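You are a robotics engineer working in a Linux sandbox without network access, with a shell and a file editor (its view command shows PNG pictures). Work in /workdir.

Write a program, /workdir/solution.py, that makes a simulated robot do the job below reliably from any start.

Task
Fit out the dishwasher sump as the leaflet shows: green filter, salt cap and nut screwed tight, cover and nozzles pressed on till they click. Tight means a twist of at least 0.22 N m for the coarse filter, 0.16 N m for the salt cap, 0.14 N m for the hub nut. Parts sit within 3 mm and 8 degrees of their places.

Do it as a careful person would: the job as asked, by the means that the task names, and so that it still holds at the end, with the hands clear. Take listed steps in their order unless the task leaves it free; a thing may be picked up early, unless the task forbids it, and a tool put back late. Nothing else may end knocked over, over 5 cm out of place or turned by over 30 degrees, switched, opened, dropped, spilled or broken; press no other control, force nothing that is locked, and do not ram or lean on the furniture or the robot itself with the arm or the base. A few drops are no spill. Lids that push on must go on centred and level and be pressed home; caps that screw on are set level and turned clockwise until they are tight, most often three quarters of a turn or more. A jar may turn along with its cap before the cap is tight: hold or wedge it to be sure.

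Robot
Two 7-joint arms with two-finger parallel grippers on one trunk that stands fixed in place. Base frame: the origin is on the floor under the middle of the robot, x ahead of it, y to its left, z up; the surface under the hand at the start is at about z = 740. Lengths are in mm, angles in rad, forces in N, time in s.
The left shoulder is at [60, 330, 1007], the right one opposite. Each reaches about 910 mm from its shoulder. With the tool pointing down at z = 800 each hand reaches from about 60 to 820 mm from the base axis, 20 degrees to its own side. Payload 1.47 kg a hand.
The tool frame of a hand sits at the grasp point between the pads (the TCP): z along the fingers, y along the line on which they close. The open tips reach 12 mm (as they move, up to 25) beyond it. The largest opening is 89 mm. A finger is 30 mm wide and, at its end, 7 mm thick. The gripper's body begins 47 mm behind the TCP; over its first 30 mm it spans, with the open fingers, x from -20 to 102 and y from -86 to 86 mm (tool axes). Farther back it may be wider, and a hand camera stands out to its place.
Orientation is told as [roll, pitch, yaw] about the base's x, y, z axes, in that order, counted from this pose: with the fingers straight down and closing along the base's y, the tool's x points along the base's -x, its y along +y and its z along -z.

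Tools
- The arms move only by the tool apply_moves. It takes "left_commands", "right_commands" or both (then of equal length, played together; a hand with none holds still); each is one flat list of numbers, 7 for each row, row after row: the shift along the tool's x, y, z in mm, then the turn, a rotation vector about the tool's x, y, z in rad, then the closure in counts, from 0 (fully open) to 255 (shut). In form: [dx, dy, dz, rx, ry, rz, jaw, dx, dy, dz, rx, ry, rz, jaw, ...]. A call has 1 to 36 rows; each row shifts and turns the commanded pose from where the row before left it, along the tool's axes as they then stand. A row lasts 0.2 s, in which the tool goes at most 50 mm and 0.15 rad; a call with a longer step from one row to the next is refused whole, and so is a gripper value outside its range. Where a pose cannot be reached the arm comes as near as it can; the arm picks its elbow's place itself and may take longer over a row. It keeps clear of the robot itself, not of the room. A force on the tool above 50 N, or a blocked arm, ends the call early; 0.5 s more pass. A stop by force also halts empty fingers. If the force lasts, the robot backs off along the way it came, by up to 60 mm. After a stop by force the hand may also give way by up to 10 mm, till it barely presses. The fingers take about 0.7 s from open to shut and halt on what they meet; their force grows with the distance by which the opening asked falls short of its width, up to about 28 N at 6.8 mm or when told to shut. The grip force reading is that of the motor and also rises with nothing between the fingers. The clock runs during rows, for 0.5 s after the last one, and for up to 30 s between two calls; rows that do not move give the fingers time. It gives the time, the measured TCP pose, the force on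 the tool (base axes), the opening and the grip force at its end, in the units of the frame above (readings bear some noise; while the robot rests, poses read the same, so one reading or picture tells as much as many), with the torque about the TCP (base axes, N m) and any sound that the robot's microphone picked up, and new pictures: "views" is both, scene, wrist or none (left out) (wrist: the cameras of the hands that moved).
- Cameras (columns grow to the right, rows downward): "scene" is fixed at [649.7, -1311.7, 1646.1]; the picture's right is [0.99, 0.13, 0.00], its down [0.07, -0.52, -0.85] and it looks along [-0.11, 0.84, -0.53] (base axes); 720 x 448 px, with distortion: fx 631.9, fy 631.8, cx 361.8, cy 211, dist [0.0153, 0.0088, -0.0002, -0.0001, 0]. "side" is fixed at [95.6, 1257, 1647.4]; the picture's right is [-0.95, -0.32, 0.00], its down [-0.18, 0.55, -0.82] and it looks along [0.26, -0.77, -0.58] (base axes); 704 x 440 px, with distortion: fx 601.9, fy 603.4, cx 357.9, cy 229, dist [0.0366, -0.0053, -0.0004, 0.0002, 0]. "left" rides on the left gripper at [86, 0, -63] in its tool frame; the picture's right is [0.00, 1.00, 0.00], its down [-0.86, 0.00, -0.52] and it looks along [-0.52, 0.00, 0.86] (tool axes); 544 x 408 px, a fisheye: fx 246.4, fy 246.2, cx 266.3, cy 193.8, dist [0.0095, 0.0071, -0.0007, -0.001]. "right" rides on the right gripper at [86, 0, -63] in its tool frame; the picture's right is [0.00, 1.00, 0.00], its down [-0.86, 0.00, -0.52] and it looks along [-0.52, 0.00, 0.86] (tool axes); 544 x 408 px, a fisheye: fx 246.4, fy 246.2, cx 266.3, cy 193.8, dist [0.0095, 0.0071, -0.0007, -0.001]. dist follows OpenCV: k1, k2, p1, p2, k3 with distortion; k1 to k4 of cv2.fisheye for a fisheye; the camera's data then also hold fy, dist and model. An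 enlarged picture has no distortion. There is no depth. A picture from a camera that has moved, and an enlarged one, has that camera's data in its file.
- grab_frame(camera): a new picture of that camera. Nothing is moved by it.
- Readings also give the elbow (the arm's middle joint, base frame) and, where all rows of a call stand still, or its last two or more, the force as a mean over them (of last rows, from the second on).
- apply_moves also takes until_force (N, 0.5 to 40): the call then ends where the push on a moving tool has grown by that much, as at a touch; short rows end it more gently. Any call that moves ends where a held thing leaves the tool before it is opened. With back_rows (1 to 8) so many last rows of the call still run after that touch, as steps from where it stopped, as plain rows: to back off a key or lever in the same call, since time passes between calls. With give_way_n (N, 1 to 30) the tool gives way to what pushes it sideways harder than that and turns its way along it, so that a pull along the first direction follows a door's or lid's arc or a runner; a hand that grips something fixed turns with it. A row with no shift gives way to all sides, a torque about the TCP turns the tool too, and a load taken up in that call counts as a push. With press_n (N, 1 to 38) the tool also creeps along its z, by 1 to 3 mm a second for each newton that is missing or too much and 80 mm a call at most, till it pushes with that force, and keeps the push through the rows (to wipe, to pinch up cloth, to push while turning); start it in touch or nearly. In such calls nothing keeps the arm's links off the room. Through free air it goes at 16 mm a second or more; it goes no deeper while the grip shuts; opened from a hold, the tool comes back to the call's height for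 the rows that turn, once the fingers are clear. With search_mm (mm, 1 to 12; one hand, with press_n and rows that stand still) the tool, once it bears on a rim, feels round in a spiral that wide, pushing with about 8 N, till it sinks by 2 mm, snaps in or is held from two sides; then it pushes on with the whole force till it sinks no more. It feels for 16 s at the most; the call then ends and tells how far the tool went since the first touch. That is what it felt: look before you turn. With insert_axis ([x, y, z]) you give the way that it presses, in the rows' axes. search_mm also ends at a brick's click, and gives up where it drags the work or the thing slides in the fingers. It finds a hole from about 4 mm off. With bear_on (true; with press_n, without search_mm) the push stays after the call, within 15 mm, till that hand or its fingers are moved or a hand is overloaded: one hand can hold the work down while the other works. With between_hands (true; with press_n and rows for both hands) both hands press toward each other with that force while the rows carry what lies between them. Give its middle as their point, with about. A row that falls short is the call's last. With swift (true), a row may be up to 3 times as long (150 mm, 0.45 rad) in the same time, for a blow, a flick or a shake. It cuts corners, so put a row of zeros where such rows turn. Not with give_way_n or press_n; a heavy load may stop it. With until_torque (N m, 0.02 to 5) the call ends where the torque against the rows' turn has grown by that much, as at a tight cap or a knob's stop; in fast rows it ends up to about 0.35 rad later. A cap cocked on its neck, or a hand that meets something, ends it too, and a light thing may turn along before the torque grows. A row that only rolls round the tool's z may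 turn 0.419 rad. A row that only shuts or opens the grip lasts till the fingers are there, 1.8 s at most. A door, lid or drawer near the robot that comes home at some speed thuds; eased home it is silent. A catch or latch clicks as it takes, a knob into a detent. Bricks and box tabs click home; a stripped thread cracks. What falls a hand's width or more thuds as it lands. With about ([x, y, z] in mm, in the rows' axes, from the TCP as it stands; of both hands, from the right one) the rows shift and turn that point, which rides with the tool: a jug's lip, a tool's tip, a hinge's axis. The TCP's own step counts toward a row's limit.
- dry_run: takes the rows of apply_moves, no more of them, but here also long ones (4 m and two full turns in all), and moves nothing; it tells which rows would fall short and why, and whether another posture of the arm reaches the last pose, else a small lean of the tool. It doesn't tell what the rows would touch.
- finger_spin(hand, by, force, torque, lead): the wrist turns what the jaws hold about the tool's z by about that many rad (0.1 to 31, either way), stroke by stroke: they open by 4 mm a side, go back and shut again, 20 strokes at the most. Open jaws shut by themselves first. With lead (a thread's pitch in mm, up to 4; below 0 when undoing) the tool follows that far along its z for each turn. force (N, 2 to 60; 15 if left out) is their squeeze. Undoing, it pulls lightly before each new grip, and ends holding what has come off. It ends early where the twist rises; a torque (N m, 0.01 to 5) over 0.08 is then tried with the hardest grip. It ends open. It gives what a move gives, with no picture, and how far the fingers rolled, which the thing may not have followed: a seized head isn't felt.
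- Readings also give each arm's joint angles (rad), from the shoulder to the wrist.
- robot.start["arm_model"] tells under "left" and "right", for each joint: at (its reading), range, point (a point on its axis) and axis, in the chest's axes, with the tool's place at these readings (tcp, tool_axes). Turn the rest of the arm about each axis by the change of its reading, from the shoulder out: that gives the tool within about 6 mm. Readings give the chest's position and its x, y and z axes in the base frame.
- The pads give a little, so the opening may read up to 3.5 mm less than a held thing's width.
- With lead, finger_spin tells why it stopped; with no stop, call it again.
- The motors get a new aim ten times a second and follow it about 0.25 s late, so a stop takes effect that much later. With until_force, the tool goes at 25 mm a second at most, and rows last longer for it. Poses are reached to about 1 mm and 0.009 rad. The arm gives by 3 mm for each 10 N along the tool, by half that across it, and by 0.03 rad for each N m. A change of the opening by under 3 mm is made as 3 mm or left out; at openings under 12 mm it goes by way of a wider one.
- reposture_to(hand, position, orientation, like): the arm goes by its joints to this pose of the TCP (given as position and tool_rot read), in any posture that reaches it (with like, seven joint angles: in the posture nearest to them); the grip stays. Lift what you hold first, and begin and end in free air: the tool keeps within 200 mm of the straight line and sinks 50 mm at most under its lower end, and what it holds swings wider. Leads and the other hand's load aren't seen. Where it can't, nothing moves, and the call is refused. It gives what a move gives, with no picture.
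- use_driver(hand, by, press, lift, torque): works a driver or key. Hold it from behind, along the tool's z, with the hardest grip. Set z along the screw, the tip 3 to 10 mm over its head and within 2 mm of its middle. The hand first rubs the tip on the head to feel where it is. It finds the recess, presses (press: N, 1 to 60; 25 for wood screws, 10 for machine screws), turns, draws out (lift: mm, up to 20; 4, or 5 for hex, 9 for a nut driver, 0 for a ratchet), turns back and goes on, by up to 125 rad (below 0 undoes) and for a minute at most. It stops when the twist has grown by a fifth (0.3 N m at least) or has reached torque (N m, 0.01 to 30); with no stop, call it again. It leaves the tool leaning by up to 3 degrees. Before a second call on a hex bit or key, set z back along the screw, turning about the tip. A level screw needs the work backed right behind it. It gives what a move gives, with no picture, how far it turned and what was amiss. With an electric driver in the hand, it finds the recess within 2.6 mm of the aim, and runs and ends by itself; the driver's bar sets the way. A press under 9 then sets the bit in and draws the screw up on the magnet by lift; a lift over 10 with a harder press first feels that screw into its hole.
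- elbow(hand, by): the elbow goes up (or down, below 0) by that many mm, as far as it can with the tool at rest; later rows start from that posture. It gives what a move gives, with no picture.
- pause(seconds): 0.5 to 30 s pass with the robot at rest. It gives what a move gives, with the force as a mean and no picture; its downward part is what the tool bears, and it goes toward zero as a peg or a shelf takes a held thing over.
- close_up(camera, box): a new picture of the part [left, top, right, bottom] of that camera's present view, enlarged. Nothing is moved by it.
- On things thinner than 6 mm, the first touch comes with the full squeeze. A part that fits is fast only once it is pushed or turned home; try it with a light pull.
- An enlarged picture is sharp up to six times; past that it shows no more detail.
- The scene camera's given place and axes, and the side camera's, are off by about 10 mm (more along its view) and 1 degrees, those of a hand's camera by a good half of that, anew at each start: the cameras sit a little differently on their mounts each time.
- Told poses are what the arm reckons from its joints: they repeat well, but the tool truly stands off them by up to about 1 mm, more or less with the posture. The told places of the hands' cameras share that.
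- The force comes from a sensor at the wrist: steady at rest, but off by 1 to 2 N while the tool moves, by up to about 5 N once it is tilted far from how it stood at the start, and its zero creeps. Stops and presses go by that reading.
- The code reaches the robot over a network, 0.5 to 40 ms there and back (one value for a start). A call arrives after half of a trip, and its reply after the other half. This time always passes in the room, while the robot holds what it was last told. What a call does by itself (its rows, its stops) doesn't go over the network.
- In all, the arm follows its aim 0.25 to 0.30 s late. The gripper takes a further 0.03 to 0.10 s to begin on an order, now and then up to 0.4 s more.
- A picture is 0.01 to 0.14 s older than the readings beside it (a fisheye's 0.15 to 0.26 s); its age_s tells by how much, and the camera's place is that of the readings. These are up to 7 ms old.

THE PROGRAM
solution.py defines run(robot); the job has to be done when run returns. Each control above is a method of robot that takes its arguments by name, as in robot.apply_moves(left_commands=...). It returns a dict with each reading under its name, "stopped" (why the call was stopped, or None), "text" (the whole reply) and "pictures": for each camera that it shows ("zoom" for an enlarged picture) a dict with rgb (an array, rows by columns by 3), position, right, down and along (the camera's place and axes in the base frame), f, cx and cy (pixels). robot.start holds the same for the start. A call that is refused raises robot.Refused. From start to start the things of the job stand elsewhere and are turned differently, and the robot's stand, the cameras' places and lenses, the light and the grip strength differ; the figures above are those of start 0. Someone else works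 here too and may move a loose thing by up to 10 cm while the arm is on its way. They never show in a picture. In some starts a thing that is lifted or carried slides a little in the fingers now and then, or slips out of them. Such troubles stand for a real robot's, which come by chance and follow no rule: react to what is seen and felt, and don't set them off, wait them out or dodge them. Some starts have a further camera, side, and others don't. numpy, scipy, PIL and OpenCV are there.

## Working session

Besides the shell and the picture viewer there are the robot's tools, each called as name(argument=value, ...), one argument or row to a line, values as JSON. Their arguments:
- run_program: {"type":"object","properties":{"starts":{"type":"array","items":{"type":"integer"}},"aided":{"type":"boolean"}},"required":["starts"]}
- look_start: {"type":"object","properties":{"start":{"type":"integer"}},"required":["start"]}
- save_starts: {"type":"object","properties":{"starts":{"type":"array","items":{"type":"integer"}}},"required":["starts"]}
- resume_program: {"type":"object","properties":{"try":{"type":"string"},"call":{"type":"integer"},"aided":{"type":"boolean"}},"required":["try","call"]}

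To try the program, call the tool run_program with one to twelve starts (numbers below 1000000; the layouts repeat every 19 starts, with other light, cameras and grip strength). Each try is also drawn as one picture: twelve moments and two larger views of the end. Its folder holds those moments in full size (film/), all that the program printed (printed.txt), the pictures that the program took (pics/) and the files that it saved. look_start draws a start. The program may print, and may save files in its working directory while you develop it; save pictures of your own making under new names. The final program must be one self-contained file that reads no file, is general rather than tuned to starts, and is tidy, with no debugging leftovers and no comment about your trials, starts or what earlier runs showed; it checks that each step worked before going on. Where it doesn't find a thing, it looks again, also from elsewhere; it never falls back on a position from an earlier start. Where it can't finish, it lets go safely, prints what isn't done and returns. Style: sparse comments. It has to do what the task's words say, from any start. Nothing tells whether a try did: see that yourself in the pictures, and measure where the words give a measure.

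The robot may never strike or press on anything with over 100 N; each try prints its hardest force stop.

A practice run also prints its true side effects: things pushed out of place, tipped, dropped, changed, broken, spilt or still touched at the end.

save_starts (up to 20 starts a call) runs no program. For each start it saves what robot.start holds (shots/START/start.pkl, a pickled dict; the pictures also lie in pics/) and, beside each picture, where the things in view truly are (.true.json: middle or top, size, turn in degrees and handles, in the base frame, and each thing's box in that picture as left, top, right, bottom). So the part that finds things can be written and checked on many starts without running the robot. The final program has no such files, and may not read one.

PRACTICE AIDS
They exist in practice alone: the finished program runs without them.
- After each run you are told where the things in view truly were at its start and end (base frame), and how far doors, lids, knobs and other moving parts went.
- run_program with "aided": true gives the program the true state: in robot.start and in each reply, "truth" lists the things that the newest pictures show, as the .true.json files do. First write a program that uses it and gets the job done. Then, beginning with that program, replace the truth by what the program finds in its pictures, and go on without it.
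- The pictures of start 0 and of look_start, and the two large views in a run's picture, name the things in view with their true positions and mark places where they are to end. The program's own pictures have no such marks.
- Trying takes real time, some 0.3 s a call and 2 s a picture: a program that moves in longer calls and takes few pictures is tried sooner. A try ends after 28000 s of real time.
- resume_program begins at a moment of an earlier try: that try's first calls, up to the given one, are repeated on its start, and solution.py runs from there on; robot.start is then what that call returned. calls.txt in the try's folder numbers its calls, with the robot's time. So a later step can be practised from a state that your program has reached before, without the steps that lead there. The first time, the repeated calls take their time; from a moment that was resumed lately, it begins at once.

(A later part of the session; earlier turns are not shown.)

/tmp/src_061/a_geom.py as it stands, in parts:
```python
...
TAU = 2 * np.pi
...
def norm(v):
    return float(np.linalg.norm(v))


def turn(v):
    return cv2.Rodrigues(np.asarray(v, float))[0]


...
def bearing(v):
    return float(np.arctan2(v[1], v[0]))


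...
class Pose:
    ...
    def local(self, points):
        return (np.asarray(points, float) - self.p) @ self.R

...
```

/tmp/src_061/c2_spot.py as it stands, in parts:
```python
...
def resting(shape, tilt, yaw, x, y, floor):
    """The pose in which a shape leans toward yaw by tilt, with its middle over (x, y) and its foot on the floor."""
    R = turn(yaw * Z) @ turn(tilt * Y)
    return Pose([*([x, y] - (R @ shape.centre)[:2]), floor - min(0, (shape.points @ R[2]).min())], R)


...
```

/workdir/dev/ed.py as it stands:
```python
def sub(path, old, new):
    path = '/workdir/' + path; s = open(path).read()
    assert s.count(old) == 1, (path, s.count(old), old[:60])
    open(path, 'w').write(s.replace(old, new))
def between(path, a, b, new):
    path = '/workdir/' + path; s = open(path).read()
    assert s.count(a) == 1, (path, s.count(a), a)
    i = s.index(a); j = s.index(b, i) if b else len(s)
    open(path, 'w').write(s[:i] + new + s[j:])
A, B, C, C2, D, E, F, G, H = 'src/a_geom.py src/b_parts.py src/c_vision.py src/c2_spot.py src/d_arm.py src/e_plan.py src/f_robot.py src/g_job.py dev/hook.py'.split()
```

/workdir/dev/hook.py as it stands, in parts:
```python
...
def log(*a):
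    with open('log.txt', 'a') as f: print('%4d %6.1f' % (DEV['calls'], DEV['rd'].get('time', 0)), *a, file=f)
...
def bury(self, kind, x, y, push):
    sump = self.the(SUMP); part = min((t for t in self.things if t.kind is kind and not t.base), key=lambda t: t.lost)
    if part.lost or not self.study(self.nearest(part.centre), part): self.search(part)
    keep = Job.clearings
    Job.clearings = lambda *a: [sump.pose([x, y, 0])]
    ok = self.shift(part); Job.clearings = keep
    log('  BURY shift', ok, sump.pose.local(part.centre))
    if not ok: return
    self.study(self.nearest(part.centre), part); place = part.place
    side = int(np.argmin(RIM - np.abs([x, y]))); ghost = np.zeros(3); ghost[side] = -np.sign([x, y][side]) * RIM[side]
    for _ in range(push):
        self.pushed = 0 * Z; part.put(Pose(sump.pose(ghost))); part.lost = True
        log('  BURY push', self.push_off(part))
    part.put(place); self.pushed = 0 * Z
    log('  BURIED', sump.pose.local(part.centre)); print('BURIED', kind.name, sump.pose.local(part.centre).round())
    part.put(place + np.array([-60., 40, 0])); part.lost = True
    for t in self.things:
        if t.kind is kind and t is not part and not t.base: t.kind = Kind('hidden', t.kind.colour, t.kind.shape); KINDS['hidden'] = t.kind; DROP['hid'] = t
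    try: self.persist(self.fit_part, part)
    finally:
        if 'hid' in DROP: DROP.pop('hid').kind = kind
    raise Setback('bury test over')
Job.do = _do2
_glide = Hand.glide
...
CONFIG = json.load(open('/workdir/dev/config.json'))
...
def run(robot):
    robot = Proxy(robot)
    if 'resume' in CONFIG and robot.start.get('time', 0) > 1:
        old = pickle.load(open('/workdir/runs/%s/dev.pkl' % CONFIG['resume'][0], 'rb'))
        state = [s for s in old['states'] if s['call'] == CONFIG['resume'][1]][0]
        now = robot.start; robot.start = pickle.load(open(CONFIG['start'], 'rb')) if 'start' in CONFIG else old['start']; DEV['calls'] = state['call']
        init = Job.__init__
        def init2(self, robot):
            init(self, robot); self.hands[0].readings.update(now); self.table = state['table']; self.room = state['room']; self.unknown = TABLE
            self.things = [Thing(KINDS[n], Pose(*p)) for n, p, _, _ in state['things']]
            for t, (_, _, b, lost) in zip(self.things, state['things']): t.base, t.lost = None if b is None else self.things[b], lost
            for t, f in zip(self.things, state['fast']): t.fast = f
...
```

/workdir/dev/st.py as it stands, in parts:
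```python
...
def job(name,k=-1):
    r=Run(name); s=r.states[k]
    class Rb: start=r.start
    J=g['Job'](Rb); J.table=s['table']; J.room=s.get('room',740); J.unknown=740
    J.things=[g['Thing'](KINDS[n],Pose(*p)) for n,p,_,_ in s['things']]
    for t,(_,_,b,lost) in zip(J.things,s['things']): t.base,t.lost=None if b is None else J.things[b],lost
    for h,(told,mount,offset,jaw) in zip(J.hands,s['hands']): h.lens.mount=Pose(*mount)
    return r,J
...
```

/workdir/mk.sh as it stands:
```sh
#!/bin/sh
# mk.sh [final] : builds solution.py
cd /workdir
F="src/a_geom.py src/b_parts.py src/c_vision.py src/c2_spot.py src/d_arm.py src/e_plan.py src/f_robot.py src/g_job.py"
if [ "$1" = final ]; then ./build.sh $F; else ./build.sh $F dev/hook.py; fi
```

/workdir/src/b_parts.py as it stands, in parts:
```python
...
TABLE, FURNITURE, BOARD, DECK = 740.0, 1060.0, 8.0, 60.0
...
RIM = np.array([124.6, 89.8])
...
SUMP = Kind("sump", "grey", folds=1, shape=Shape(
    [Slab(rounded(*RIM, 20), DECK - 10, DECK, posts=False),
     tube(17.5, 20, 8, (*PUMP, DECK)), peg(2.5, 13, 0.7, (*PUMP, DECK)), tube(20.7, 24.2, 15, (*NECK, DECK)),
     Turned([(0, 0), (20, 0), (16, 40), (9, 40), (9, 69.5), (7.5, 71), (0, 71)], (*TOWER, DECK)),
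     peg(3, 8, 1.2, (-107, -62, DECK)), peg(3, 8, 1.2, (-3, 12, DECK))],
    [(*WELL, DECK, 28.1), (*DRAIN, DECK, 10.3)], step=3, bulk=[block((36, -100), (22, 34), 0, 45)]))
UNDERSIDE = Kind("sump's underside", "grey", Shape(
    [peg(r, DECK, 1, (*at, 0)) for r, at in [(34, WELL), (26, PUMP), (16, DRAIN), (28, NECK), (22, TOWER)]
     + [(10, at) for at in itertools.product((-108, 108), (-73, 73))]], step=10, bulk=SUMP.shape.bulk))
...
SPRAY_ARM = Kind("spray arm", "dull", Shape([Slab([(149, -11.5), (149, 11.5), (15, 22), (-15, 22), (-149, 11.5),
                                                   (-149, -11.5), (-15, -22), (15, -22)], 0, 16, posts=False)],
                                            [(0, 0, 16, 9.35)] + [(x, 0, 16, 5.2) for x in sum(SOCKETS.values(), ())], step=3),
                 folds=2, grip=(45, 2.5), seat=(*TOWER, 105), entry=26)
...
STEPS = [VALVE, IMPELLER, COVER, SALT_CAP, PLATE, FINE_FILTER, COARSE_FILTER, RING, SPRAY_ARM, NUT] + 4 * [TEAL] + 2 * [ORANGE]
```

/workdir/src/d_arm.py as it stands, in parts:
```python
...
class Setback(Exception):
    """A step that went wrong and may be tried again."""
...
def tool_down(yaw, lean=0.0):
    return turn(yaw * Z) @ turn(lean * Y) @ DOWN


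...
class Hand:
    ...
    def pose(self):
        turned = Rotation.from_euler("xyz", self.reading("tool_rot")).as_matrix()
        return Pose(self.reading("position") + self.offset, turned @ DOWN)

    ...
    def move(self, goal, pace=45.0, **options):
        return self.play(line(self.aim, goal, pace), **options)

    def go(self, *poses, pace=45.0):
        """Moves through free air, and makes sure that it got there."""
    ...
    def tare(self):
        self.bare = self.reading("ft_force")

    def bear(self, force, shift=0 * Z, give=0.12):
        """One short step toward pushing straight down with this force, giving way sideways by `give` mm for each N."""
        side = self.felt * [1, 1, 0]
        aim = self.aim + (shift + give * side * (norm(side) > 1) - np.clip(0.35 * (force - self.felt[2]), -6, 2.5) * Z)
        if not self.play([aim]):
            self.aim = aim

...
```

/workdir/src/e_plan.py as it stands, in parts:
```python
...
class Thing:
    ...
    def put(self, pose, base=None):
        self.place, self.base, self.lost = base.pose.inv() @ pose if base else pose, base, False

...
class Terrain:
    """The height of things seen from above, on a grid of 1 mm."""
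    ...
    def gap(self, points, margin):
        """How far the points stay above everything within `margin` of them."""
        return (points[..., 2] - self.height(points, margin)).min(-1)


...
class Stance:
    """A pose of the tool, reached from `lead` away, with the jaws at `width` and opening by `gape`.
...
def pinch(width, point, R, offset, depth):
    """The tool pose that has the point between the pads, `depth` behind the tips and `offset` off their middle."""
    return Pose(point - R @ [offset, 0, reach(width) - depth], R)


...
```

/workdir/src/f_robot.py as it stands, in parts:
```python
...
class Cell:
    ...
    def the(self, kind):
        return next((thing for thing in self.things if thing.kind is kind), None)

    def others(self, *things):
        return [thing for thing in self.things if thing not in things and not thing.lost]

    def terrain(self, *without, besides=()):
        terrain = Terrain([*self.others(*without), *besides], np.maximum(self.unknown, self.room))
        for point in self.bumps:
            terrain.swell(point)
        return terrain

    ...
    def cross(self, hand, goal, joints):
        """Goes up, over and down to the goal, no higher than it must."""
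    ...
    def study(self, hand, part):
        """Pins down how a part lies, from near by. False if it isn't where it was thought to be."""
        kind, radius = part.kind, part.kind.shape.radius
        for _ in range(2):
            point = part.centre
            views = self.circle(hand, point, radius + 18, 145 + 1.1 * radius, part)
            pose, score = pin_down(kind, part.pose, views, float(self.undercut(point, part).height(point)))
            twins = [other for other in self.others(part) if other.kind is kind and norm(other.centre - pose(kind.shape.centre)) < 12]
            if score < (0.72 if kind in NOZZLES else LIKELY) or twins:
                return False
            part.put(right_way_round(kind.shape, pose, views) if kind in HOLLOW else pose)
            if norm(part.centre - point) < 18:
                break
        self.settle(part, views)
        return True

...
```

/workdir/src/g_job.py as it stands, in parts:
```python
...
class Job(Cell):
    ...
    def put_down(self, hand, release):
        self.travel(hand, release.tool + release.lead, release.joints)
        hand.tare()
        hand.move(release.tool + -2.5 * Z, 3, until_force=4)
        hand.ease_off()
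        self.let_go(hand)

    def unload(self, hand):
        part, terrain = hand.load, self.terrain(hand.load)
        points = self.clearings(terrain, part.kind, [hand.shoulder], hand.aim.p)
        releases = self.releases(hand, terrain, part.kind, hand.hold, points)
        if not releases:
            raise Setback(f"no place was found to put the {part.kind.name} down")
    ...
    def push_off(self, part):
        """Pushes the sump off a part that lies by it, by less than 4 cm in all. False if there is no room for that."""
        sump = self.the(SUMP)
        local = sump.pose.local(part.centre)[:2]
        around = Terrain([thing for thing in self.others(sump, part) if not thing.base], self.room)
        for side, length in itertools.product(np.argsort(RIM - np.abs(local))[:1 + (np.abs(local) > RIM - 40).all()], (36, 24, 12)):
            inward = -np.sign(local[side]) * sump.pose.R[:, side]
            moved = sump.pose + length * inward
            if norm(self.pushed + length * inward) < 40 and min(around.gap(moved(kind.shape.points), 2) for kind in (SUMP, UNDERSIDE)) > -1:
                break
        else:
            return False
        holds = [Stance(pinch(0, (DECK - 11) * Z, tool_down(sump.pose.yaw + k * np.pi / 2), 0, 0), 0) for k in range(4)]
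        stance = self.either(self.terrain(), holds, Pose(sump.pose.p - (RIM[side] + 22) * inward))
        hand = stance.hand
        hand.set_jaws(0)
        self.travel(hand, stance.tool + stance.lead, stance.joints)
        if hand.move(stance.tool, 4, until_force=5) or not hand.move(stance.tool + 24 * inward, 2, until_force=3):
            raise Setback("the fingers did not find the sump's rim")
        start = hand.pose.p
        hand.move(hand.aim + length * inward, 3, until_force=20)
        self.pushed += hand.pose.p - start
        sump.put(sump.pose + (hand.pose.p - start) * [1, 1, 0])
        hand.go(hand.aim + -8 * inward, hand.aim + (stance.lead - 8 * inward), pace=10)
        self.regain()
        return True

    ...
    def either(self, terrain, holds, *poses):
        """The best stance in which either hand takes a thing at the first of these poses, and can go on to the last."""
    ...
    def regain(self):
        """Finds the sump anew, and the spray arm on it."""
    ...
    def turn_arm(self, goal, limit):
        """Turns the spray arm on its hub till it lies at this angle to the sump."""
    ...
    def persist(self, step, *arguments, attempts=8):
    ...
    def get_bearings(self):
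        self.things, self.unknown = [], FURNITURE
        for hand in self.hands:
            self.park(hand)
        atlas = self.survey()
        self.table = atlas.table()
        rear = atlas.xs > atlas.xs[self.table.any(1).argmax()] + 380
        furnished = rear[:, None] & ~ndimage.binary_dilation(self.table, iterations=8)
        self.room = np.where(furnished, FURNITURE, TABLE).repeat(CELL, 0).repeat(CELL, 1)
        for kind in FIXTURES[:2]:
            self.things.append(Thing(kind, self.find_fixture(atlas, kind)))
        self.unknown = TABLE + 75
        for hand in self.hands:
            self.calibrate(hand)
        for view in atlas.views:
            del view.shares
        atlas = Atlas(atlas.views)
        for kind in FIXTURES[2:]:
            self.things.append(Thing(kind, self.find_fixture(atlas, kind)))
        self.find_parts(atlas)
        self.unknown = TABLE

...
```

View /workdir/runs/073_start211/film.png

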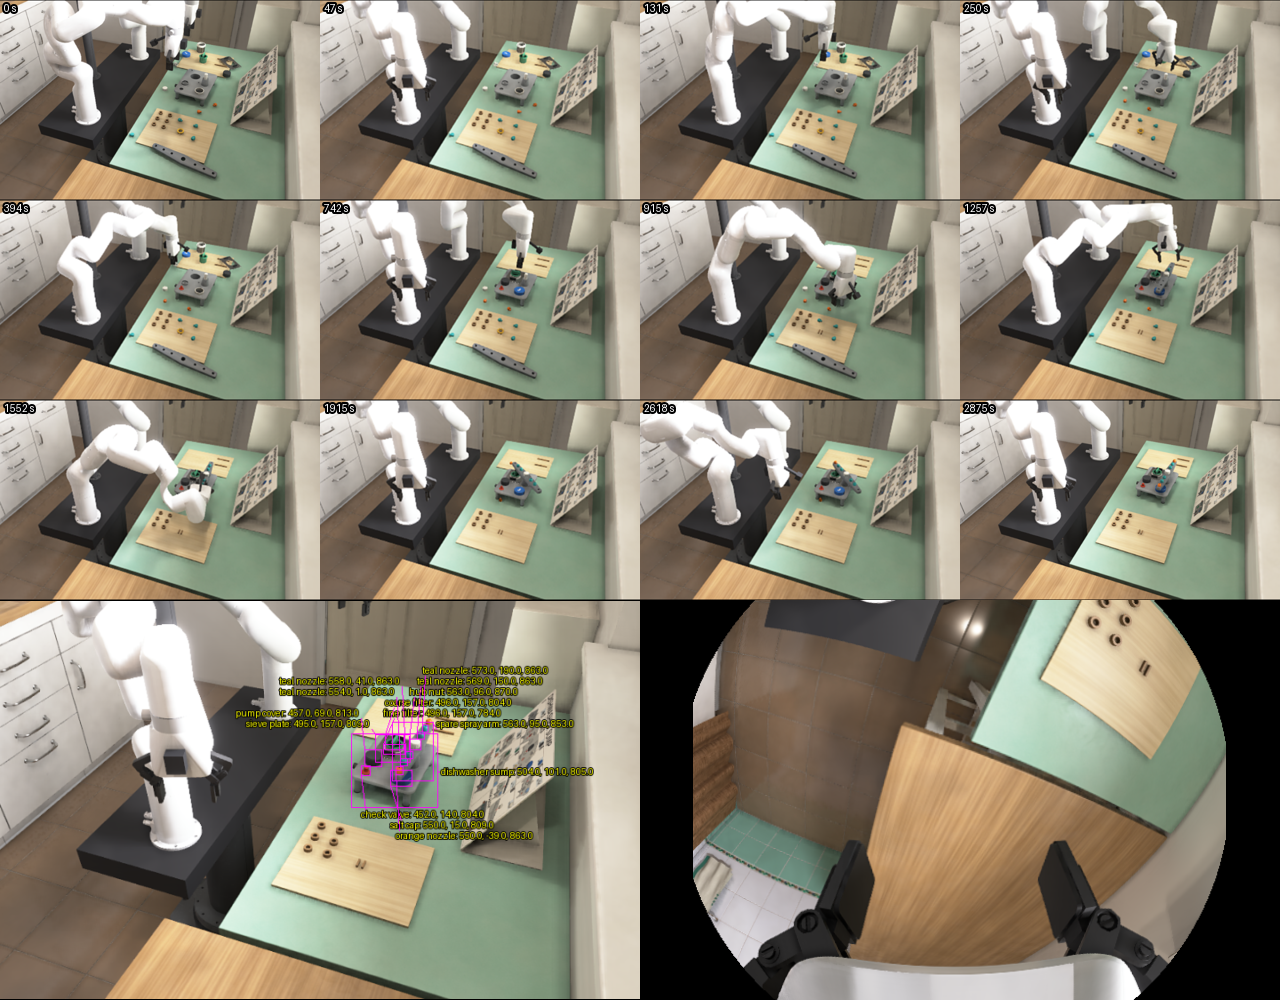

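```bash
cd /workdir && cat > /tmp/e2.py <<'EOF'
from ed import *
sub(G, '''        hand.move(hand.aim + length * inward, 3, until_force=20)
        self.pushed += hand.pose.p - start
        sump.put(sump.pose + (hand.pose.p - start) * [1, 1, 0])
        hand.go(hand.aim + -8 * inward, hand.aim + (stance.lead - 8 * inward), pace=10)
''', '''        for _ in range(2):
            hand.move(hand.aim + (length - (hand.pose.p - start) @ inward) * inward, 3, until_force=20)
        way = (hand.pose.p - start) * [1, 1, 0]
        self.pushed += way
        sump.put(sump.pose + way)
        hand.move(hand.aim + -16 * inward, 4)
        hand.go(hand.aim + stance.lead, pace=10)
''')
sub(H, '''                self.unknown = TABLE + 75
''', '''                for t, p in zip([t for t in self.things if t.lost], CONFIG.get('loose', [])): t.put(resting(t.kind.shape, np.radians(p[3]), 0, *p[:3]))
                self.unknown = TABLE + 75
''')
between(H, "    for _ in range(push):", "Job.do = _do2", '''    for before in push:
        self.pushed = before * sump.pose.R[:, side] * np.sign([x, y][side]); part.put(Pose(sump.pose(ghost))); part.lost = True
        log('  BURY push', self.push_off(part))
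    part.put(place); self.pushed = 0 * Z
    log('  BURIED', sump.pose.local(part.centre)); print('BURIED', kind.name, sump.pose.local(part.centre).round())
    part.put(place + np.array([-60., 40, 0])); part.lost = True
    self.persist(self.fit_part, part, attempts=3)
    raise Setback('bury test over')
''')
EOF
./py /tmp/e2.py; echo '{"resume":["066_start192",1391],"start":"/workdir/shots/211/start.pkl","loose":[[427,343,748,90],[458,-44,740,180]],"bury":{"orange nozzle":[[-15,-120,[0,15]]]}}' > dev/config.json && ./mk.sh
```

```text
2332 solution.py
```

resume_program(
  try="071_start211",
  call=1478,
)

```text
start 211: the program ran to its end; ended at 2335 s after 91 calls; force stops 0; side effects: none; picture: runs/074_start211/film.png
truly, at the start (base frame, mm): dishwasher sump middle [502.0, 75.0, 805.0], turned -95.0 degrees; pump impeller middle [325.0, 299.0, 754.0], turned 98.0 degrees; check valve middle [519.0, 244.0, 751.0], turned -120.0 degrees; sieve plate middle [656.0, 440.0, 761.0], turned -40.0 degrees; fine filter middle [437.0, 527.0, 778.0], turned 109.0 degrees; bearing ring middle [527.0, -281.0, 757.0], turned -92.0 degrees; spare spray arm middle [585.0, -438.0, 753.0], turned 169.0 degrees; pump cover middle [655.0, 287.0, 760.0], turned -167.0 degrees; coarse filter middle [483.0, 396.0, 778.0], turned -93.0 degrees; salt cap middle [357.0, 437.0, 757.0], turned -37.0 degrees; hub nut middle [346.0, 25.0, 748.0], turned 36.0 degrees; orange nozzle middle [577.0, -104.0, 749.0], turned -76.0 degrees; teal nozzle middle [319.0, -375.0, 749.0], turned 102.0 degrees; teal nozzle middle [505.0, -209.0, 757.0], turned -102.0 degrees; teal nozzle middle [595.0, -304.0, 757.0], turned -7.0 degrees; teal nozzle middle [585.0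, -221.0, 757.0], turned -125.0 degrees
truly, at the end (base frame, mm): dishwasher sump middle [502.0, 75.0, 805.0], turned -94.0 degrees; check valve middle [452.0, -13.0, 804.0], turned -147.0 degrees; sieve plate middle [493.0, 131.0, 809.0], turned -94.0 degrees; fine filter middle [493.0, 131.0, 784.0], turned 60.0 degrees; spare spray arm middle [561.0, 71.0, 853.0], turned 130.0 degrees; pump cover middle [456.0, 43.0, 813.0], turned 161.0 degrees; coarse filter middle [493.0, 131.0, 804.0], turned -95.0 degrees; salt cap middle [549.0, -11.0, 809.0], turned 66.0 degrees; hub nut middle [562.0, 70.0, 870.0], turned -122.0 degrees; orange nozzle middle [458.0, -44.0, 751.0], turned -51.0 degrees; teal nozzle middle [622.0, -2.0, 863.0], turned 151.0 degrees; teal nozzle middle [526.0, 113.0, 863.0], turned -150.0 degrees; teal nozzle middle [500.0, 143.0, 863.0], turned -161.0 degrees; teal nozzle middle [596.0, 29.0, 863.0], turned -88.0 degrees; orange nozzle middle [397.0, 99.0, 749.0], turned -90.0 degrees; filter board middle [503.0, 400.0, 747.0], turned -93.0 degrees
Gave up: neither hand reaches the work. Not done: orange nozzle, orange nozzle.
```

```bash
cd /workdir && cat > dev/tpush.py <<'EOF'
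from st import *
import glob
seen={}
for d in sorted(glob.glob('/workdir/runs/0[56]*_start*'))+sorted(glob.glob('/workdir/runs/070*')):
    n=int(d.split('start')[1].split('_')[0])
    if os.path.exists(d+'/dev.pkl') and d.split('/')[-1][:3] in ('053','064','066','069','070'): seen[n%19]=d.split('/')[-1]
for lay,name in sorted(seen.items()):
    r,J=job(name,-2); sump=J.the(SUMP); arm=J.the(SPRAY_ARM)
    if not arm.base: continue
    part=[t for t in J.things if t.kind in STEPS and not t.base][0]
    out=[]
    for x,y in ((115,-40),(115,40),(-115,0),(-70,80),(0,80),(70,80),(-70,-80),(0,-80),(70,-80)):
        part.put(Pose(sump.pose([x,y,0]))); local=np.array([x,y]); side=int(np.argmin(RIM-np.abs(local)))
        arm.place=Pose(arm.place.p,turn((bearing(sump.pose.local(part.centre)-SPRAY_ARM.seat)+np.pi/2)*Z))
        inward=-np.sign(local[side])*sump.pose.R[:,side]
        around=Terrain([t for t in J.others(sump,part) if not t.base],J.room)
        L=next((l for l in (36,24,12) if min(around.gap((sump.pose+l*inward)(k.shape.points),2) for k in (SUMP,UNDERSIDE))>-1),0)
        res=''
        for offs,leans in (((0,),(0,)),((0,),(0,0.3)),((0,30,-30),(0,)),((0,30,-30),(0,0.3))):
            across=np.cross(Z,inward)
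            holds=[Stance(pinch(0,(DECK-11)*Z+o*across,turn(-l*across)@tool_down(sump.pose.yaw+k*np.pi/2),0,0),0,0,abs(o)/15+3*l) for k in range(4) for o in offs for l in leans]
            try: J.either(J.terrain(),holds,Pose(sump.pose.p-(RIM[side]+22)*inward)); res+='+'
            except Setback: res+='-'
        out.append('%2d%s'%(L,res))
    print(lay,name[:3],' '.join(out),flush=True)
EOF
./py dev/tpush.py
```

```text
0 066 36++++ 36++++ 36++++ 36---+ 36++++ 36---+ 36++++ 36++++ 36++++
1 066 24++++ 24++++ 36++++ 36---+ 36++++ 36---+ 36++++ 36++++ 36++++
2 066 36++++ 36++++ 36++++ 36---+ 36++++ 36---+ 36++++ 36++++ 36++++
3 070 36++++ 36++++ 36++++ 36---+ 36++++ 36---+ 36++++ 36++++ 36++++
4 070 36++++ 36++++ 36---- 36---+ 36++++ 36---+ 36++++ 36++++ 36++++
5 069 36++++ 36++++ 36++++ 36---+ 36++++ 36---+ 36++++ 36++++ 36++++
6 070 24++++ 24++++ 36++++ 36---+ 36++++ 36---+ 36++++ 36++++ 36++++
7 069 36++++ 36++++ 36++++ 36---+ 36++++ 36---+ 36++++ 36++++ 36++++
8 069 36++++ 36++++ 36++++ 36---+ 36++++ 36---+ 36++++ 36++++ 36++++
9 069 24++++ 24++++ 36++++ 36---+ 36++++ 36---+ 36++++ 36++++ 36++++
10 069 36++++ 36++++ 36++++ 36---+ 36++++ 36---+ 36++++ 36++++ 36++++
11 070 36++++ 36++++ 36++++ 36---- 36++++ 36---- 36++++ 36++++ 36++++
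12 064 36++++ 36++++ 36++++ 36---- 36++++ 36---- 36++++ 36++++ 36++++
13 066 36---- 36---- 36++++ 36---+ 36++++ 36---+ 36++++ 36++++ 36++++
14 070 36++++ 36++++ 36++++ 36---+ 36++++ 36---+ 36++++ 36++++ 36++++
15 070 36++++ 36++++ 36++++ 36---+ 36-+-+ 36---+ 36++++ 36++++ 36++++
16 066 36++++ 36++++ 36++++ 36---- 36++++ 36---- 36++++ 36++++ 36++++
17 066 24++++ 24++++ 36++++ 36---- 36++++ 36---- 36++++ 36++++ 36++++
```

```bash
cd /workdir && cat > /tmp/e3.py <<'EOF'
from ed import *
sub(G, '''        holds = [Stance(pinch(0, (DECK - 11) * Z, tool_down(sump.pose.yaw + k * np.pi / 2), 0, 0), 0) for k in range(4)]
''', '''        if self.the(SPRAY_ARM).base:
            self.turn_arm((1 - side) * np.pi / 2, 0.2)
        holds = [Stance(pinch(0, (DECK - 11) * Z, turn(lean * np.cross(inward, Z)) @ tool_down(yaw), 0, 0), 0, 0, 3 * lean)
                 for yaw in sump.pose.yaw + np.arange(4) * TAU / 4 for lean in (0, 0.3)]
''')
EOF
./py /tmp/e3.py; echo '{"resume":["066_start192",1391],"start":"/workdir/shots/211/start.pkl","loose":[[427,343,748,90],[458,-44,740,180]],"bury":{"orange nozzle":[[-15,-120,[0,15]]]}}' > dev/config.json && ./mk.sh
```

```text
2335 solution.py
```

resume_program(
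  try="071_start211",
  call=1478,
)

```text
start 211: the program ran to its end; ended at 3135 s after 632 calls; force stops 0; side effects: none; picture: runs/075_start211/film.png
truly, at the start (base frame, mm): dishwasher sump middle [502.0, 75.0, 805.0], turned -95.0 degrees; pump impeller middle [325.0, 299.0, 754.0], turned 98.0 degrees; check valve middle [519.0, 244.0, 751.0], turned -120.0 degrees; sieve plate middle [656.0, 440.0, 761.0], turned -40.0 degrees; fine filter middle [437.0, 527.0, 778.0], turned 109.0 degrees; bearing ring middle [527.0, -281.0, 757.0], turned -92.0 degrees; spare spray arm middle [585.0, -438.0, 753.0], turned 169.0 degrees; pump cover middle [655.0, 287.0, 760.0], turned -167.0 degrees; coarse filter middle [483.0, 396.0, 778.0], turned -93.0 degrees; salt cap middle [357.0, 437.0, 757.0], turned -37.0 degrees; hub nut middle [346.0, 25.0, 748.0], turned 36.0 degrees; orange nozzle middle [577.0, -104.0, 749.0], turned -76.0 degrees; teal nozzle middle [319.0, -375.0, 749.0], turned 102.0 degrees; teal nozzle middle [505.0, -209.0, 757.0], turned -102.0 degrees; teal nozzle middle [595.0, -304.0, 757.0], turned -7.0 degrees; teal nozzle middle [585.0, -221.0, 757.0], turned -125.0 degrees
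truly, at the end (base frame, mm): dishwasher sump middle [471.0, 80.0, 805.0], turned -94.0 degrees; check valve middle [421.0, -8.0, 804.0], turned -151.0 degrees; sieve plate middle [462.0, 136.0, 809.0], turned -94.0 degrees; fine filter middle [462.0, 136.0, 784.0], turned 60.0 degrees; spare spray arm middle [531.0, 75.0, 853.0], turned 79.0 degrees; pump cover middle [426.0, 47.0, 813.0], turned 161.0 degrees; coarse filter middle [462.0, 136.0, 804.0], turned -95.0 degrees; salt cap middle [519.0, -6.0, 809.0], turned 66.0 degrees; hub nut middle [531.0, 76.0, 870.0], turned -122.0 degrees; orange nozzle middle [458.0, -44.0, 751.0], turned -51.0 degrees; teal nozzle middle [513.0, -18.0, 864.0], turned 100.0 degrees; teal nozzle middle [542.0, 129.0, 863.0], turned 159.0 degrees; teal nozzle middle [549.0, 168.0, 863.0], turned 148.0 degrees; teal nozzle middle [521.0, 21.0, 863.0], turned -139.0 degrees; orange nozzle middle [557.0, 207.0, 863.0], turned 60.0 degrees; filter board middle [503.0, 400.0, 747.0], turned -93.0 degrees
BURIED orange nozzle [-15. -61.  10.]
Setback: the orange nozzle would not stay as it was put.
Gave up: bury test over. Not done: orange nozzle, orange nozzle.
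```

```bash
cd /workdir; awk '/BURY shift/{f=1} f' runs/075_start211/log.txt | grep -vE "^ *[0-9]+ +[0-9.]+ +\. " | grep -vE "fit#.*(sight_arm|calibrate|regain)|settings|> regain|spot.*score 0\.[0-2]" | cut -c1-150 | sed -n 1,150p; awk '/> push_off/{f=1} /< push_off/{f=0} f' runs/075_start211/log.txt | grep -E "until_force': (3|20)" -A2 | cut -c1-150 | tail -24
```

```text
1466 2312.0   BURY shift True [ -14.66 -120.08    9.79]
1466 2312.0 > study left orange nozzle
1479 2329.6     fit#12 pin_down orange nozzle v [17, 18] score 1.18 [406.89  98.25 749.85] tilt 89.8>180 yaw 91.4 moved [ 0.54 -0.    0.36] [ 7.63  0.
1479 2329.6     fit#13 settle orange nozzle v [17, 18] score 0.78 [406.92  98.24 749.86] tilt 90.0>180 yaw 89.9 moved [ 0.03 -0.    0.87] [-0.    0.04
1479 2329.6 < study True cpu 0.9
1479 2329.6 > push_off orange nozzle
1479 2329.6 > turn_arm 0.0 0.2
1500 2360.7 < turn_arm None cpu 3.1
1516 2385.5 < push_off True cpu 4.8
1516 2385.5   BURY push True
1516 2385.5 > push_off orange nozzle
1516 2385.5 > turn_arm 0.0 0.2
1538 2416.3 < push_off True cpu 3.3
1538 2416.3   BURY push True
1538 2416.3   BURIED [-15.41 -61.16   9.67]
1538 2416.3 > look_on_place orange nozzle
1538 2416.3 > search orange nozzle
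1544 2424.8 > survey 
1605 2493.2 < survey  cpu 4.2
1605 2493.2 > peer_under orange nozzle
1632 2538.7     fit#33 spot orange nozzle v [53, 54] score 1.10 [396.83 101.55 737.19] tilt 21.6>-141 yaw -98.9 moved [ 9.7   0.97 -1.58] [-57.32 -62.
1632 2538.7     fit#34 spot orange nozzle v [53, 54] score 1.18 [405.69  98.14 750.08] tilt 89.5>179 yaw -101.7 moved [0.69 2.25 1.17] [  0.76   3.77 
1632 2538.7     fit#35 spot orange nozzle v [53, 54] score 0.59 [363.1   94.77 745.6 ] tilt 32.0>1 yaw -27.4 moved [-5.06 -1.09  5.93] [-22.1  -57.26 
1632 2538.7 < peer_under True cpu 5.6
1632 2538.7 < search None cpu 17.4
1632 2538.7 > dislodge orange nozzle 
1632 2538.7 > detour orange nozzle 
1632 2538.7 > turn_arm -0.13762804127929917 0.2
1654 2575.6 < turn_arm None cpu 3.0
1654 2575.6 > detour orange nozzle 
1654 2575.6 > drag orange nozzle
1654 2575.6 < drag False cpu 0.2
1654 2575.6 > push_off orange nozzle
1654 2575.6 > turn_arm 0.0 0.2
1676 2608.7 < push_off True cpu 2.9
1676 2608.7 < dislodge None cpu 11.1
1676 2608.7 > study left orange nozzle
1685 2623.4     fit#44 pin_down orange nozzle v [63, 64] score 1.16 [406.79  98.35 749.62] tilt 90.2>180 yaw -89.7 moved [ 1.09  0.11 -0.58] [-19.36  
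1685 2623.4     fit#45 settle orange nozzle v [63, 64] score 0.77 [406.77  98.36 749.59] tilt 90.0>180 yaw -90.0 moved [-0.02  0.    0.58] [-0.   -0.0
1685 2623.4 < study True cpu 1.0
1685 2623.4 > dislodge orange nozzle 
1685 2623.4 > detour orange nozzle 
1685 2623.4 > turn_arm -0.138103945652567 0.2
1691 2634.1 > detour orange nozzle 
1691 2634.1 > drag orange nozzle
1691 2634.1 < drag False cpu 0.1
1691 2634.1 > push_off orange nozzle
1691 2634.1 > turn_arm 0.0 0.2
1713 2667.2 < push_off True cpu 3.1
1713 2667.2 < dislodge None cpu 9.8
1713 2667.2 > study left orange nozzle
1722 2682.1     fit#52 pin_down orange nozzle v [71, 72] score 1.15 [406.92  98.23 749.46] tilt 90.0>180 yaw 9.5 moved [ 0.15 -0.12 -0.13] [21.77 -0. 
1722 2682.1     fit#53 settle orange nozzle v [71, 72] score 0.75 [406.93  98.25 749.45] tilt 90.0>-180 yaw 173.9 moved [ 0.01 -0.    0.45] [-0.    0.
1722 2682.1 < study True cpu 1.0
1722 2682.1 > dislodge orange nozzle 
1722 2682.1 > detour orange nozzle 
1722 2682.1 > turn_arm -0.13466513181976647 0.2
1728 2692.9 > detour orange nozzle 
1728 2692.9 > drag orange nozzle
1728 2692.9 < drag False cpu 0.1
1728 2692.9 > push_off orange nozzle
1728 2692.9 > turn_arm 0.0 0.2
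1750 2725.8 < push_off True cpu 3.1
1750 2725.8 < dislodge None cpu 9.9
1750 2725.8 > study left orange nozzle
1759 2740.8     fit#60 pin_down orange nozzle v [79, 80] score 1.16 [407.04  98.38 749.5 ] tilt 90.1>180 yaw -88.6 moved [0.11 0.13 0.03] [-4.83 -0.14
1759 2740.8     fit#61 settle orange nozzle v [79, 80] score 0.76 [407.04  98.38 749.47] tilt 90.0>180 yaw -89.7 moved [ 0.   -0.    0.48] [ 0.   -0.0
1759 2740.8 < study True cpu 0.9
1759 2740.8 > dislodge orange nozzle 
1759 2740.8 > detour orange nozzle 
1759 2740.8 > turn_arm -0.1337597674197597 0.2
1765 2751.2 > detour orange nozzle 
1765 2751.2 > drag orange nozzle
1765 2751.2 < drag False cpu 0.2
1765 2751.2 > push_off orange nozzle
1765 2751.2 > turn_arm 0.0 0.2
1787 2784.0 < push_off True cpu 3.1
1787 2784.0 < dislodge None cpu 9.4
1787 2784.0 > study left orange nozzle
1796 2798.6     fit#68 pin_down orange nozzle v [87, 88] score 1.17 [406.82  98.29 749.68] tilt 89.9>180 yaw -177.3 moved [-0.21 -0.07  0.22] [ 4.83  
1796 2798.6     fit#69 settle orange nozzle v [87, 88] score 0.77 [406.83  98.29 749.68] tilt 90.0>180 yaw -173.3 moved [0.   0.   0.68] [-0.    0.02 
1796 2798.6 < study True cpu 0.9
1796 2798.6 > dislodge orange nozzle 
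1796 2798.6 > detour orange nozzle 
1796 2798.6 > turn_arm -0.12896189445296558 0.2
1802 2809.6 > detour orange nozzle 
1802 2809.6 > drag orange nozzle
1802 2809.6 < drag False cpu 0.1
1802 2809.6 > push_off orange nozzle
1802 2809.6 > turn_arm 0.0 0.2
1824 2842.1 < push_off True cpu 3.0
1824 2842.1 < dislodge None cpu 9.4
1824 2842.1 > withdraw 
1830 2849.9 > study left orange nozzle
1836 2860.4    REFUSED reposture_to it found no way there; nothing moved [ 0.08 -0.3   0.5   2.73  0.7   0.64 -0.71] [-0.05 -0.7   1.    3.02  1.8   0
1838 2861.4    REFUSED reposture_to it found no way there; nothing moved [ 0.07 -0.38  0.48  2.71  0.67  0.74 -0.68] [-0.09 -0.96  1.    3.06  1.58  0
1840 2862.4    REFUSED reposture_to it found no way there; nothing moved [ 0.07 -0.45  0.46  2.68  0.63  0.84 -0.65] [-0.19 -1.22  1.    3.05  1.48  0
1842 2863.4    REFUSED reposture_to it found no way there; nothing moved [ 0.07 -0.5   0.44  2.64  0.6   0.93 -0.62] [-0.38 -1.52  0.99  3.01  1.47  1
1844 2864.5    REFUSED reposture_to it found no way there; nothing moved [ 0.06 -0.54  0.41  2.6   0.58  1.01 -0.59] [-0.68 -1.85  0.93  2.96  1.52  1
1850 2874.4     fit#78 pin_down orange nozzle v [97, 98] score 1.09 [406.88  98.52 749.5 ] tilt 90.1>180 yaw -84.5 moved [ 0.05  0.22 -0.21] [-1.27 -0
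1850 2874.4     fit#79 settle orange nozzle v [97, 98] score 0.69 [406.88  98.53 749.47] tilt 90.0>180 yaw -88.3 moved [ 0.   -0.    0.46] [-0.   -0.0
1850 2874.4 < study True cpu 1.0
1850 2874.4 > dislodge orange nozzle 
1850 2874.4 > detour orange nozzle 
1850 2874.4 > turn_arm -0.13407768271639586 0.2
1857 2889.2 > detour orange nozzle 
1857 2889.2 > drag orange nozzle
1857 2889.2 < drag False cpu 0.1
1857 2889.2 > push_off orange nozzle
1857 2889.2 > turn_arm 0.0 0.2
1884 2941.2 < push_off True cpu 3.1
1884 2941.2 < dislodge None cpu 9.6
1884 2941.2 > study left orange nozzle
1890 2952.6     fit#87 pin_down orange nozzle v [105, 106] score 1.13 [406.85  98.09 749.58] tilt 89.7>179 yaw -103.2 moved [-0.04 -0.33  0.18] [ 0.01
1890 2952.6     fit#88 settle orange nozzle v [105, 106] score 0.72 [406.86  98.09 749.62] tilt 89.9>179 yaw -94.3 moved [0.02 0.   0.63] [ 0.    0.08
1890 2952.6 < study True cpu 1.0
1890 2952.6 > dislodge orange nozzle 
1890 2952.6 > detour orange nozzle 
1890 2952.6 > turn_arm -0.09743336047391549 0.2
1896 2962.8 > detour orange nozzle 
1896 2962.8 > drag orange nozzle
1896 2962.8 < drag False cpu 0.1
1896 2962.8 > push_off orange nozzle
1896 2962.8 > turn_arm 0.0 0.2
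1919 2997.7 < push_off True cpu 3.0
1919 2997.7 < dislodge None cpu 9.6
1919 2997.7 > study left orange nozzle
1925 3009.5     fit#95 pin_down orange nozzle v [113, 114] score 1.20 [407.    98.38 749.56] tilt 89.5>-180 yaw 179.0 moved [0.14 0.14 0.02] [1.27 0.3
1925 3009.5     fit#96 settle orange nozzle v [113, 114] score 0.79 [407.01  98.37 749.63] tilt 89.9>-180 yaw 174.4 moved [0.01 0.   0.65] [ 0.    0.0
1925 3009.5 < study True cpu 0.9
1925 3009.5 > dislodge orange nozzle 
1925 3009.5 > detour orange nozzle 
1925 3009.5 < detour <left cost 12.6 [382.61 101.71 768.88] tilt 60.2>163 yaw 162.9 w 18+12 q [-0.29  0.35  1.    2.85 -2.6   1.09  2.79]> <left cost 
1925 3009.5 > pick orange nozzle <left cost 12.6 [382.61 101.71 768.88] tilt 60.2>163 yaw 162.9 w 18+12 q [-0.29  0.35  1.    2.85 -2.6   1.09  2.79]>
1931 3024.2     fit#97 pick orange nozzle v [115] score 0.79 [406.44  98.64 749.54] tilt 90.0>180 yaw 17.2 moved [-0.57  0.31 -0.11] [-0.   -0.12 -0.2
1934 3028.0 > put_down left <left cost 4.8 [ 366.06 -100.    769.21] tilt 60.3>180 yaw 180.0 w 18+12 q [ 1.27  0.56 -0.    2.15 -1.61  0.97  2.64]>
1941 3037.9 < dislodge None cpu 3.1
1941 3037.9 > study right orange nozzle
1956 3060.8     fit#98 pin_down orange nozzle v [116, 117] score 1.16 [391.55 -95.98 749.63] tilt 90.3>-165 yaw 103.9 moved [ 0.35 -0.45  0.51] [12.2 
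1956 3060.8     fit#99 settle orange nozzle v [116, 117] score 0.75 [391.55 -96.01 749.57] tilt 90.1>-165 yaw 104.8 moved [-0.01 -0.01  0.56] [ 0.03 -
1956 3060.8 < study True cpu 0.8
1956 3060.8 > pick orange nozzle <left cost 0.7 [ 365.16 -103.18  767.65] tilt 4.2>-165 yaw 15.2 w 18+12 q [ 0.98  0.48 -0.    2.02 -0.12  0.62 -1.8 ]
1965 3075.4     fit#100 pick orange nozzle v [118] score 0.84 [391.77 -96.26 749.65] tilt 89.9>-164 yaw 106.1 moved [ 0.25 -0.34  0.12] [-0.05  0.18  
1969 3079.1     fit#101 check_grip orange nozzle v [119] score 0.79 [390.47 -95.72 785.03] tilt 89.9>-165 yaw 105.8 moved [-0.13  0.38  0.5 ] [-0.01  
1969 3079.1 > plug left
1975 3086.6     fit#102 check_grip orange nozzle v [120] score 0.79 [558.58 271.27 881.58] tilt 0.1>-35 yaw -100.3 moved [-0.03 -0.01  0.  ] [0.05 0.2
1979 3089.2     fit#104 plug socket v [121, 122] score 0.96 [560.97 207.56 852.74] tilt 0.7>140 yaw -99.8 moved [0.09 1.21 1.36] [-0.02  0.   -0.  ]
1992 3099.6     sink 2.5 N: at -6.4 felt [-0.2  0.4  3. ] 
2006 3110.5     sink 8 N: at +2.0 felt [-0.3 -0.5 10.1] 
2008 3112.1     sink 18 N: at -1.9 felt [-0.1 -0.7 10.9] CLICK
--
1776 2770.2       . l apply 12 {'until_force': 3} [357.8  85.1 812.1] F [-0.4 -1.1 -0.7] Tz 0.01 w 0.0 stopped in row 7 (left hand): the force on the 
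1777 2771.7       . l apply 12 {'until_force': 20} [358.3  85.4 812.5] F [ 0.1 -0.8 -0.5] Tz 0.03 w 0.0 stopped in row 5 (left hand): the force on the
1778 2773.2       . l apply 12 {'until_force': 20} [359.4  84.8 812.8] F [ 0.5 -0.8 -0.5] Tz 0.01 w 0.0 stopped in row 5 (left hand): the force on the
1779 2774.5       . l apply 4  [343.   85.5 813. ] F [ 0.3 -0.6 -0.9] Tz 0.02 w 0.0 
1780 2775.7       . l apply 3  [343.   85.6 843.2] F [ 0.1 -1.1 -1.1] Tz 0.01 w 0.0 
--
1813 2828.3       . l apply 12 {'until_force': 3} [360.3  85.6 812.7] F [ 0.1 -1.1 -0.7] Tz 0.01 w 0.0 stopped in row 7 (left hand): the force on the 
1814 2829.8       . l apply 8 {'until_force': 20} [360.6  85.5 812.8] F [ 0.3 -1.  -0.4] Tz 0.02 w 0.0 stopped in row 5 (left hand): the force on the 
1815 2831.3       . l apply 8 {'until_force': 20} [360.9  85.  812.9] F [-0.2 -0.9 -0.8] Tz 0.02 w 0.0 stopped in row 5 (left hand): the force on the 
1816 2832.7       . l apply 4  [345.1  86.  813.2] F [ 0.4 -1.3 -0.4] Tz 0.01 w 0.0 
1817 2833.8       . l apply 3  [345.3  86.3 843.3] F [ 0.3 -1.3 -0.8] Tz 0.01 w 0.0 
--
1871 2920.4       . r apply 12 {'until_force': 3} [360.6  85.  812.2] F [-1.7  0.9 -1.4] Tz 0.0 w 0.0 stopped in row 7 (right hand): the force on the 
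1872 2922.5       . r apply 8 {'until_force': 20} [367.5  86.7 811.8] F [-0.9  1.  -1. ] Tz 0.0 w 0.0 stopped in row 8 (right hand): the force on the 
1873 2924.6       . r apply 6 {'until_force': 20} [373.6  87.1 811.2] F [-1.4  0.9 -1.1] Tz -0.01 w 0.0 stopped in row 6 (right hand): the force on th
1874 2925.9       . r apply 4  [357.7  88.6 811.8] F [-1.4  1.  -1.3] Tz -0.01 w 0.0 
1875 2927.1       . r apply 3  [357.   88.1 841.9] F [-1.1  1.1 -1.4] Tz -0.01 w 0.0 
--
1907 2982.9       . l apply 12 {'until_force': 3} [375.9  86.8 812.2] F [-0.1 -1.2 -0.3] Tz 0.02 w 0.0 stopped in row 7 (left hand): the force on the 
1908 2984.4       . l apply 4 {'until_force': 20} [376.4  86.5 812.3] F [ 0.2 -1.3 -0.4] Tz 0.01 w 0.0 stopped in row 4 (left hand): the force on the 
1909 2985.8       . l apply 4 {'until_force': 20} [380.5  86.9 812.3] F [-15.6   1.1   7.4] Tz 0.03 w 0.0 
1910 2987.2       . l apply 4  [371.6  87.1 812.1] F [ 0.3 -1.3 -0.5] Tz 0.02 w 0.0 
1911 2988.4       . l apply 3  [371.7  87.  842.8] F [ 0.4 -1.  -0.4] Tz 0.01 w 0.0 
```

```bash
cd /workdir && cat > /tmp/e4.py <<'EOF'
from ed import *
between(G, "        start = hand.pose.p\n        for _ in range(2):\n", "        self.regain()\n        return True", '''        hand.tare()
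        start = hand.pose
        for _ in range(20):
            if (hand.pose.p - start.p) @ inward < length - 1.5 and norm(hand.felt) < 25:
                hand.bear(-1, 3 * inward, 0)
        way = (hand.pose.p - start.p) @ inward * inward
        self.pushed += way
        sump.put(sump.pose + way)
        hand.go(start + (way - 8 * inward), start + (way - 8 * inward + stance.lead), pace=5)
''')
sub(H, '''    part.put(place + np.array([-60., 40, 0])); part.lost = True
''', '''    if not CONFIG.get('known'): part.put(place + np.array([-60., 40, 0])); part.lost = True
''')
EOF
./py /tmp/e4.py; echo '{"resume":["066_start192",1391],"start":"/workdir/shots/211/start.pkl","loose":[[427,343,748,90],[458,-44,740,180]],"known":1,"bury":{"orange nozzle":[[-15,-120,[0,15]]]}}' > dev/config.json && ./mk.sh; awk '/def push_off/{f=1} /def dislodge/{f=0} f' src/g_job.py
```

```text
2336 solution.py
    def push_off(self, part):
        """Pushes the sump off a part that lies by it, by less than 4 cm in all. False if there is no room for that."""
        sump = self.the(SUMP)
        local = sump.pose.local(part.centre)[:2]
        around = Terrain([thing for thing in self.others(sump, part) if not thing.base], self.room)
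        for side, length in itertools.product(np.argsort(RIM - np.abs(local))[:1 + (np.abs(local) > RIM - 40).all()], (36, 24, 12)):
            inward = -np.sign(local[side]) * sump.pose.R[:, side]
            moved = sump.pose + length * inward
            if norm(self.pushed + length * inward) < 40 and min(around.gap(moved(kind.shape.points), 2) for kind in (SUMP, UNDERSIDE)) > -1:
                break
        else:
            return False
        if self.the(SPRAY_ARM).base:
            self.turn_arm((1 - side) * np.pi / 2, 0.2)
        holds = [Stance(pinch(0, (DECK - 11) * Z, turn(lean * np.cross(inward, Z)) @ tool_down(yaw), 0, 0), 0, 0, 3 * lean)
                 for yaw in sump.pose.yaw + np.arange(4) * TAU / 4 for lean in (0, 0.3)]
        stance = self.either(self.terrain(), holds, Pose(sump.pose.p - (RIM[side] + 22) * inward))
        hand = stance.hand
        hand.set_jaws(0)
        self.travel(hand, stance.tool + stance.lead, stance.joints)
        if hand.move(stance.tool, 4, until_force=5) or not hand.move(stance.tool + 24 * inward, 2, until_force=3):
            raise Setback("the fingers did not find the sump's rim")
        hand.tare()
        start = hand.pose
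        for _ in range(20):
            if (hand.pose.p - start.p) @ inward < length - 1.5 and norm(hand.felt) < 25:
                hand.bear(-1, 3 * inward, 0)
        way = (hand.pose.p - start.p) @ inward * inward
        self.pushed += way
        sump.put(sump.pose + way)
        hand.go(start + (way - 8 * inward), start + (way - 8 * inward + stance.lead), pace=5)
        self.regain()
        return True
```

resume_program(
  try="071_start211",
  call=1478,
)

```text
start 211: the program ran to its end; ended at 2639 s after 331 calls; force stops 0; side effects: none; picture: runs/076_start211/film.png
truly, at the start (base frame, mm): dishwasher sump middle [502.0, 75.0, 805.0], turned -95.0 degrees; pump impeller middle [325.0, 299.0, 754.0], turned 98.0 degrees; check valve middle [519.0, 244.0, 751.0], turned -120.0 degrees; sieve plate middle [656.0, 440.0, 761.0], turned -40.0 degrees; fine filter middle [437.0, 527.0, 778.0], turned 109.0 degrees; bearing ring middle [527.0, -281.0, 757.0], turned -92.0 degrees; spare spray arm middle [585.0, -438.0, 753.0], turned 169.0 degrees; pump cover middle [655.0, 287.0, 760.0], turned -167.0 degrees; coarse filter middle [483.0, 396.0, 778.0], turned -93.0 degrees; salt cap middle [357.0, 437.0, 757.0], turned -37.0 degrees; hub nut middle [346.0, 25.0, 748.0], turned 36.0 degrees; orange nozzle middle [577.0, -104.0, 749.0], turned -76.0 degrees; teal nozzle middle [319.0, -375.0, 749.0], turned 102.0 degrees; teal nozzle middle [505.0, -209.0, 757.0], turned -102.0 degrees; teal nozzle middle [595.0, -304.0, 757.0], turned -7.0 degrees; teal nozzle middle [585.0, -221.0, 757.0], turned -125.0 degrees
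truly, at the end (base frame, mm): dishwasher sump middle [482.0, 79.0, 805.0], turned -93.0 degrees; check valve middle [434.0, -9.0, 804.0], turned -150.0 degrees; sieve plate middle [473.0, 134.0, 809.0], turned -93.0 degrees; fine filter middle [473.0, 134.0, 784.0], turned 61.0 degrees; spare spray arm middle [542.0, 76.0, 853.0], turned 80.0 degrees; pump cover middle [437.0, 46.0, 813.0], turned 162.0 degrees; coarse filter middle [473.0, 135.0, 804.0], turned -94.0 degrees; salt cap middle [531.0, -6.0, 809.0], turned 67.0 degrees; hub nut middle [542.0, 75.0, 870.0], turned -121.0 degrees; orange nozzle middle [458.0, -44.0, 751.0], turned -51.0 degrees; teal nozzle middle [525.0, -18.0, 863.0], turned 100.0 degrees; teal nozzle middle [552.0, 130.0, 863.0], turned 160.0 degrees; teal nozzle middle [560.0, 169.0, 863.0], turned 148.0 degrees; teal nozzle middle [533.0, 22.0, 863.0], turned -138.0 degrees; orange nozzle middle [518.0, -57.0, 863.0], turned -110.0 degrees; filter board middle [503.0, 400.0, 747.0], turned -93.0 degrees
BURIED orange nozzle [-17. -61.   9.]
Gave up: bury test over. Not done: orange nozzle, orange nozzle.
```

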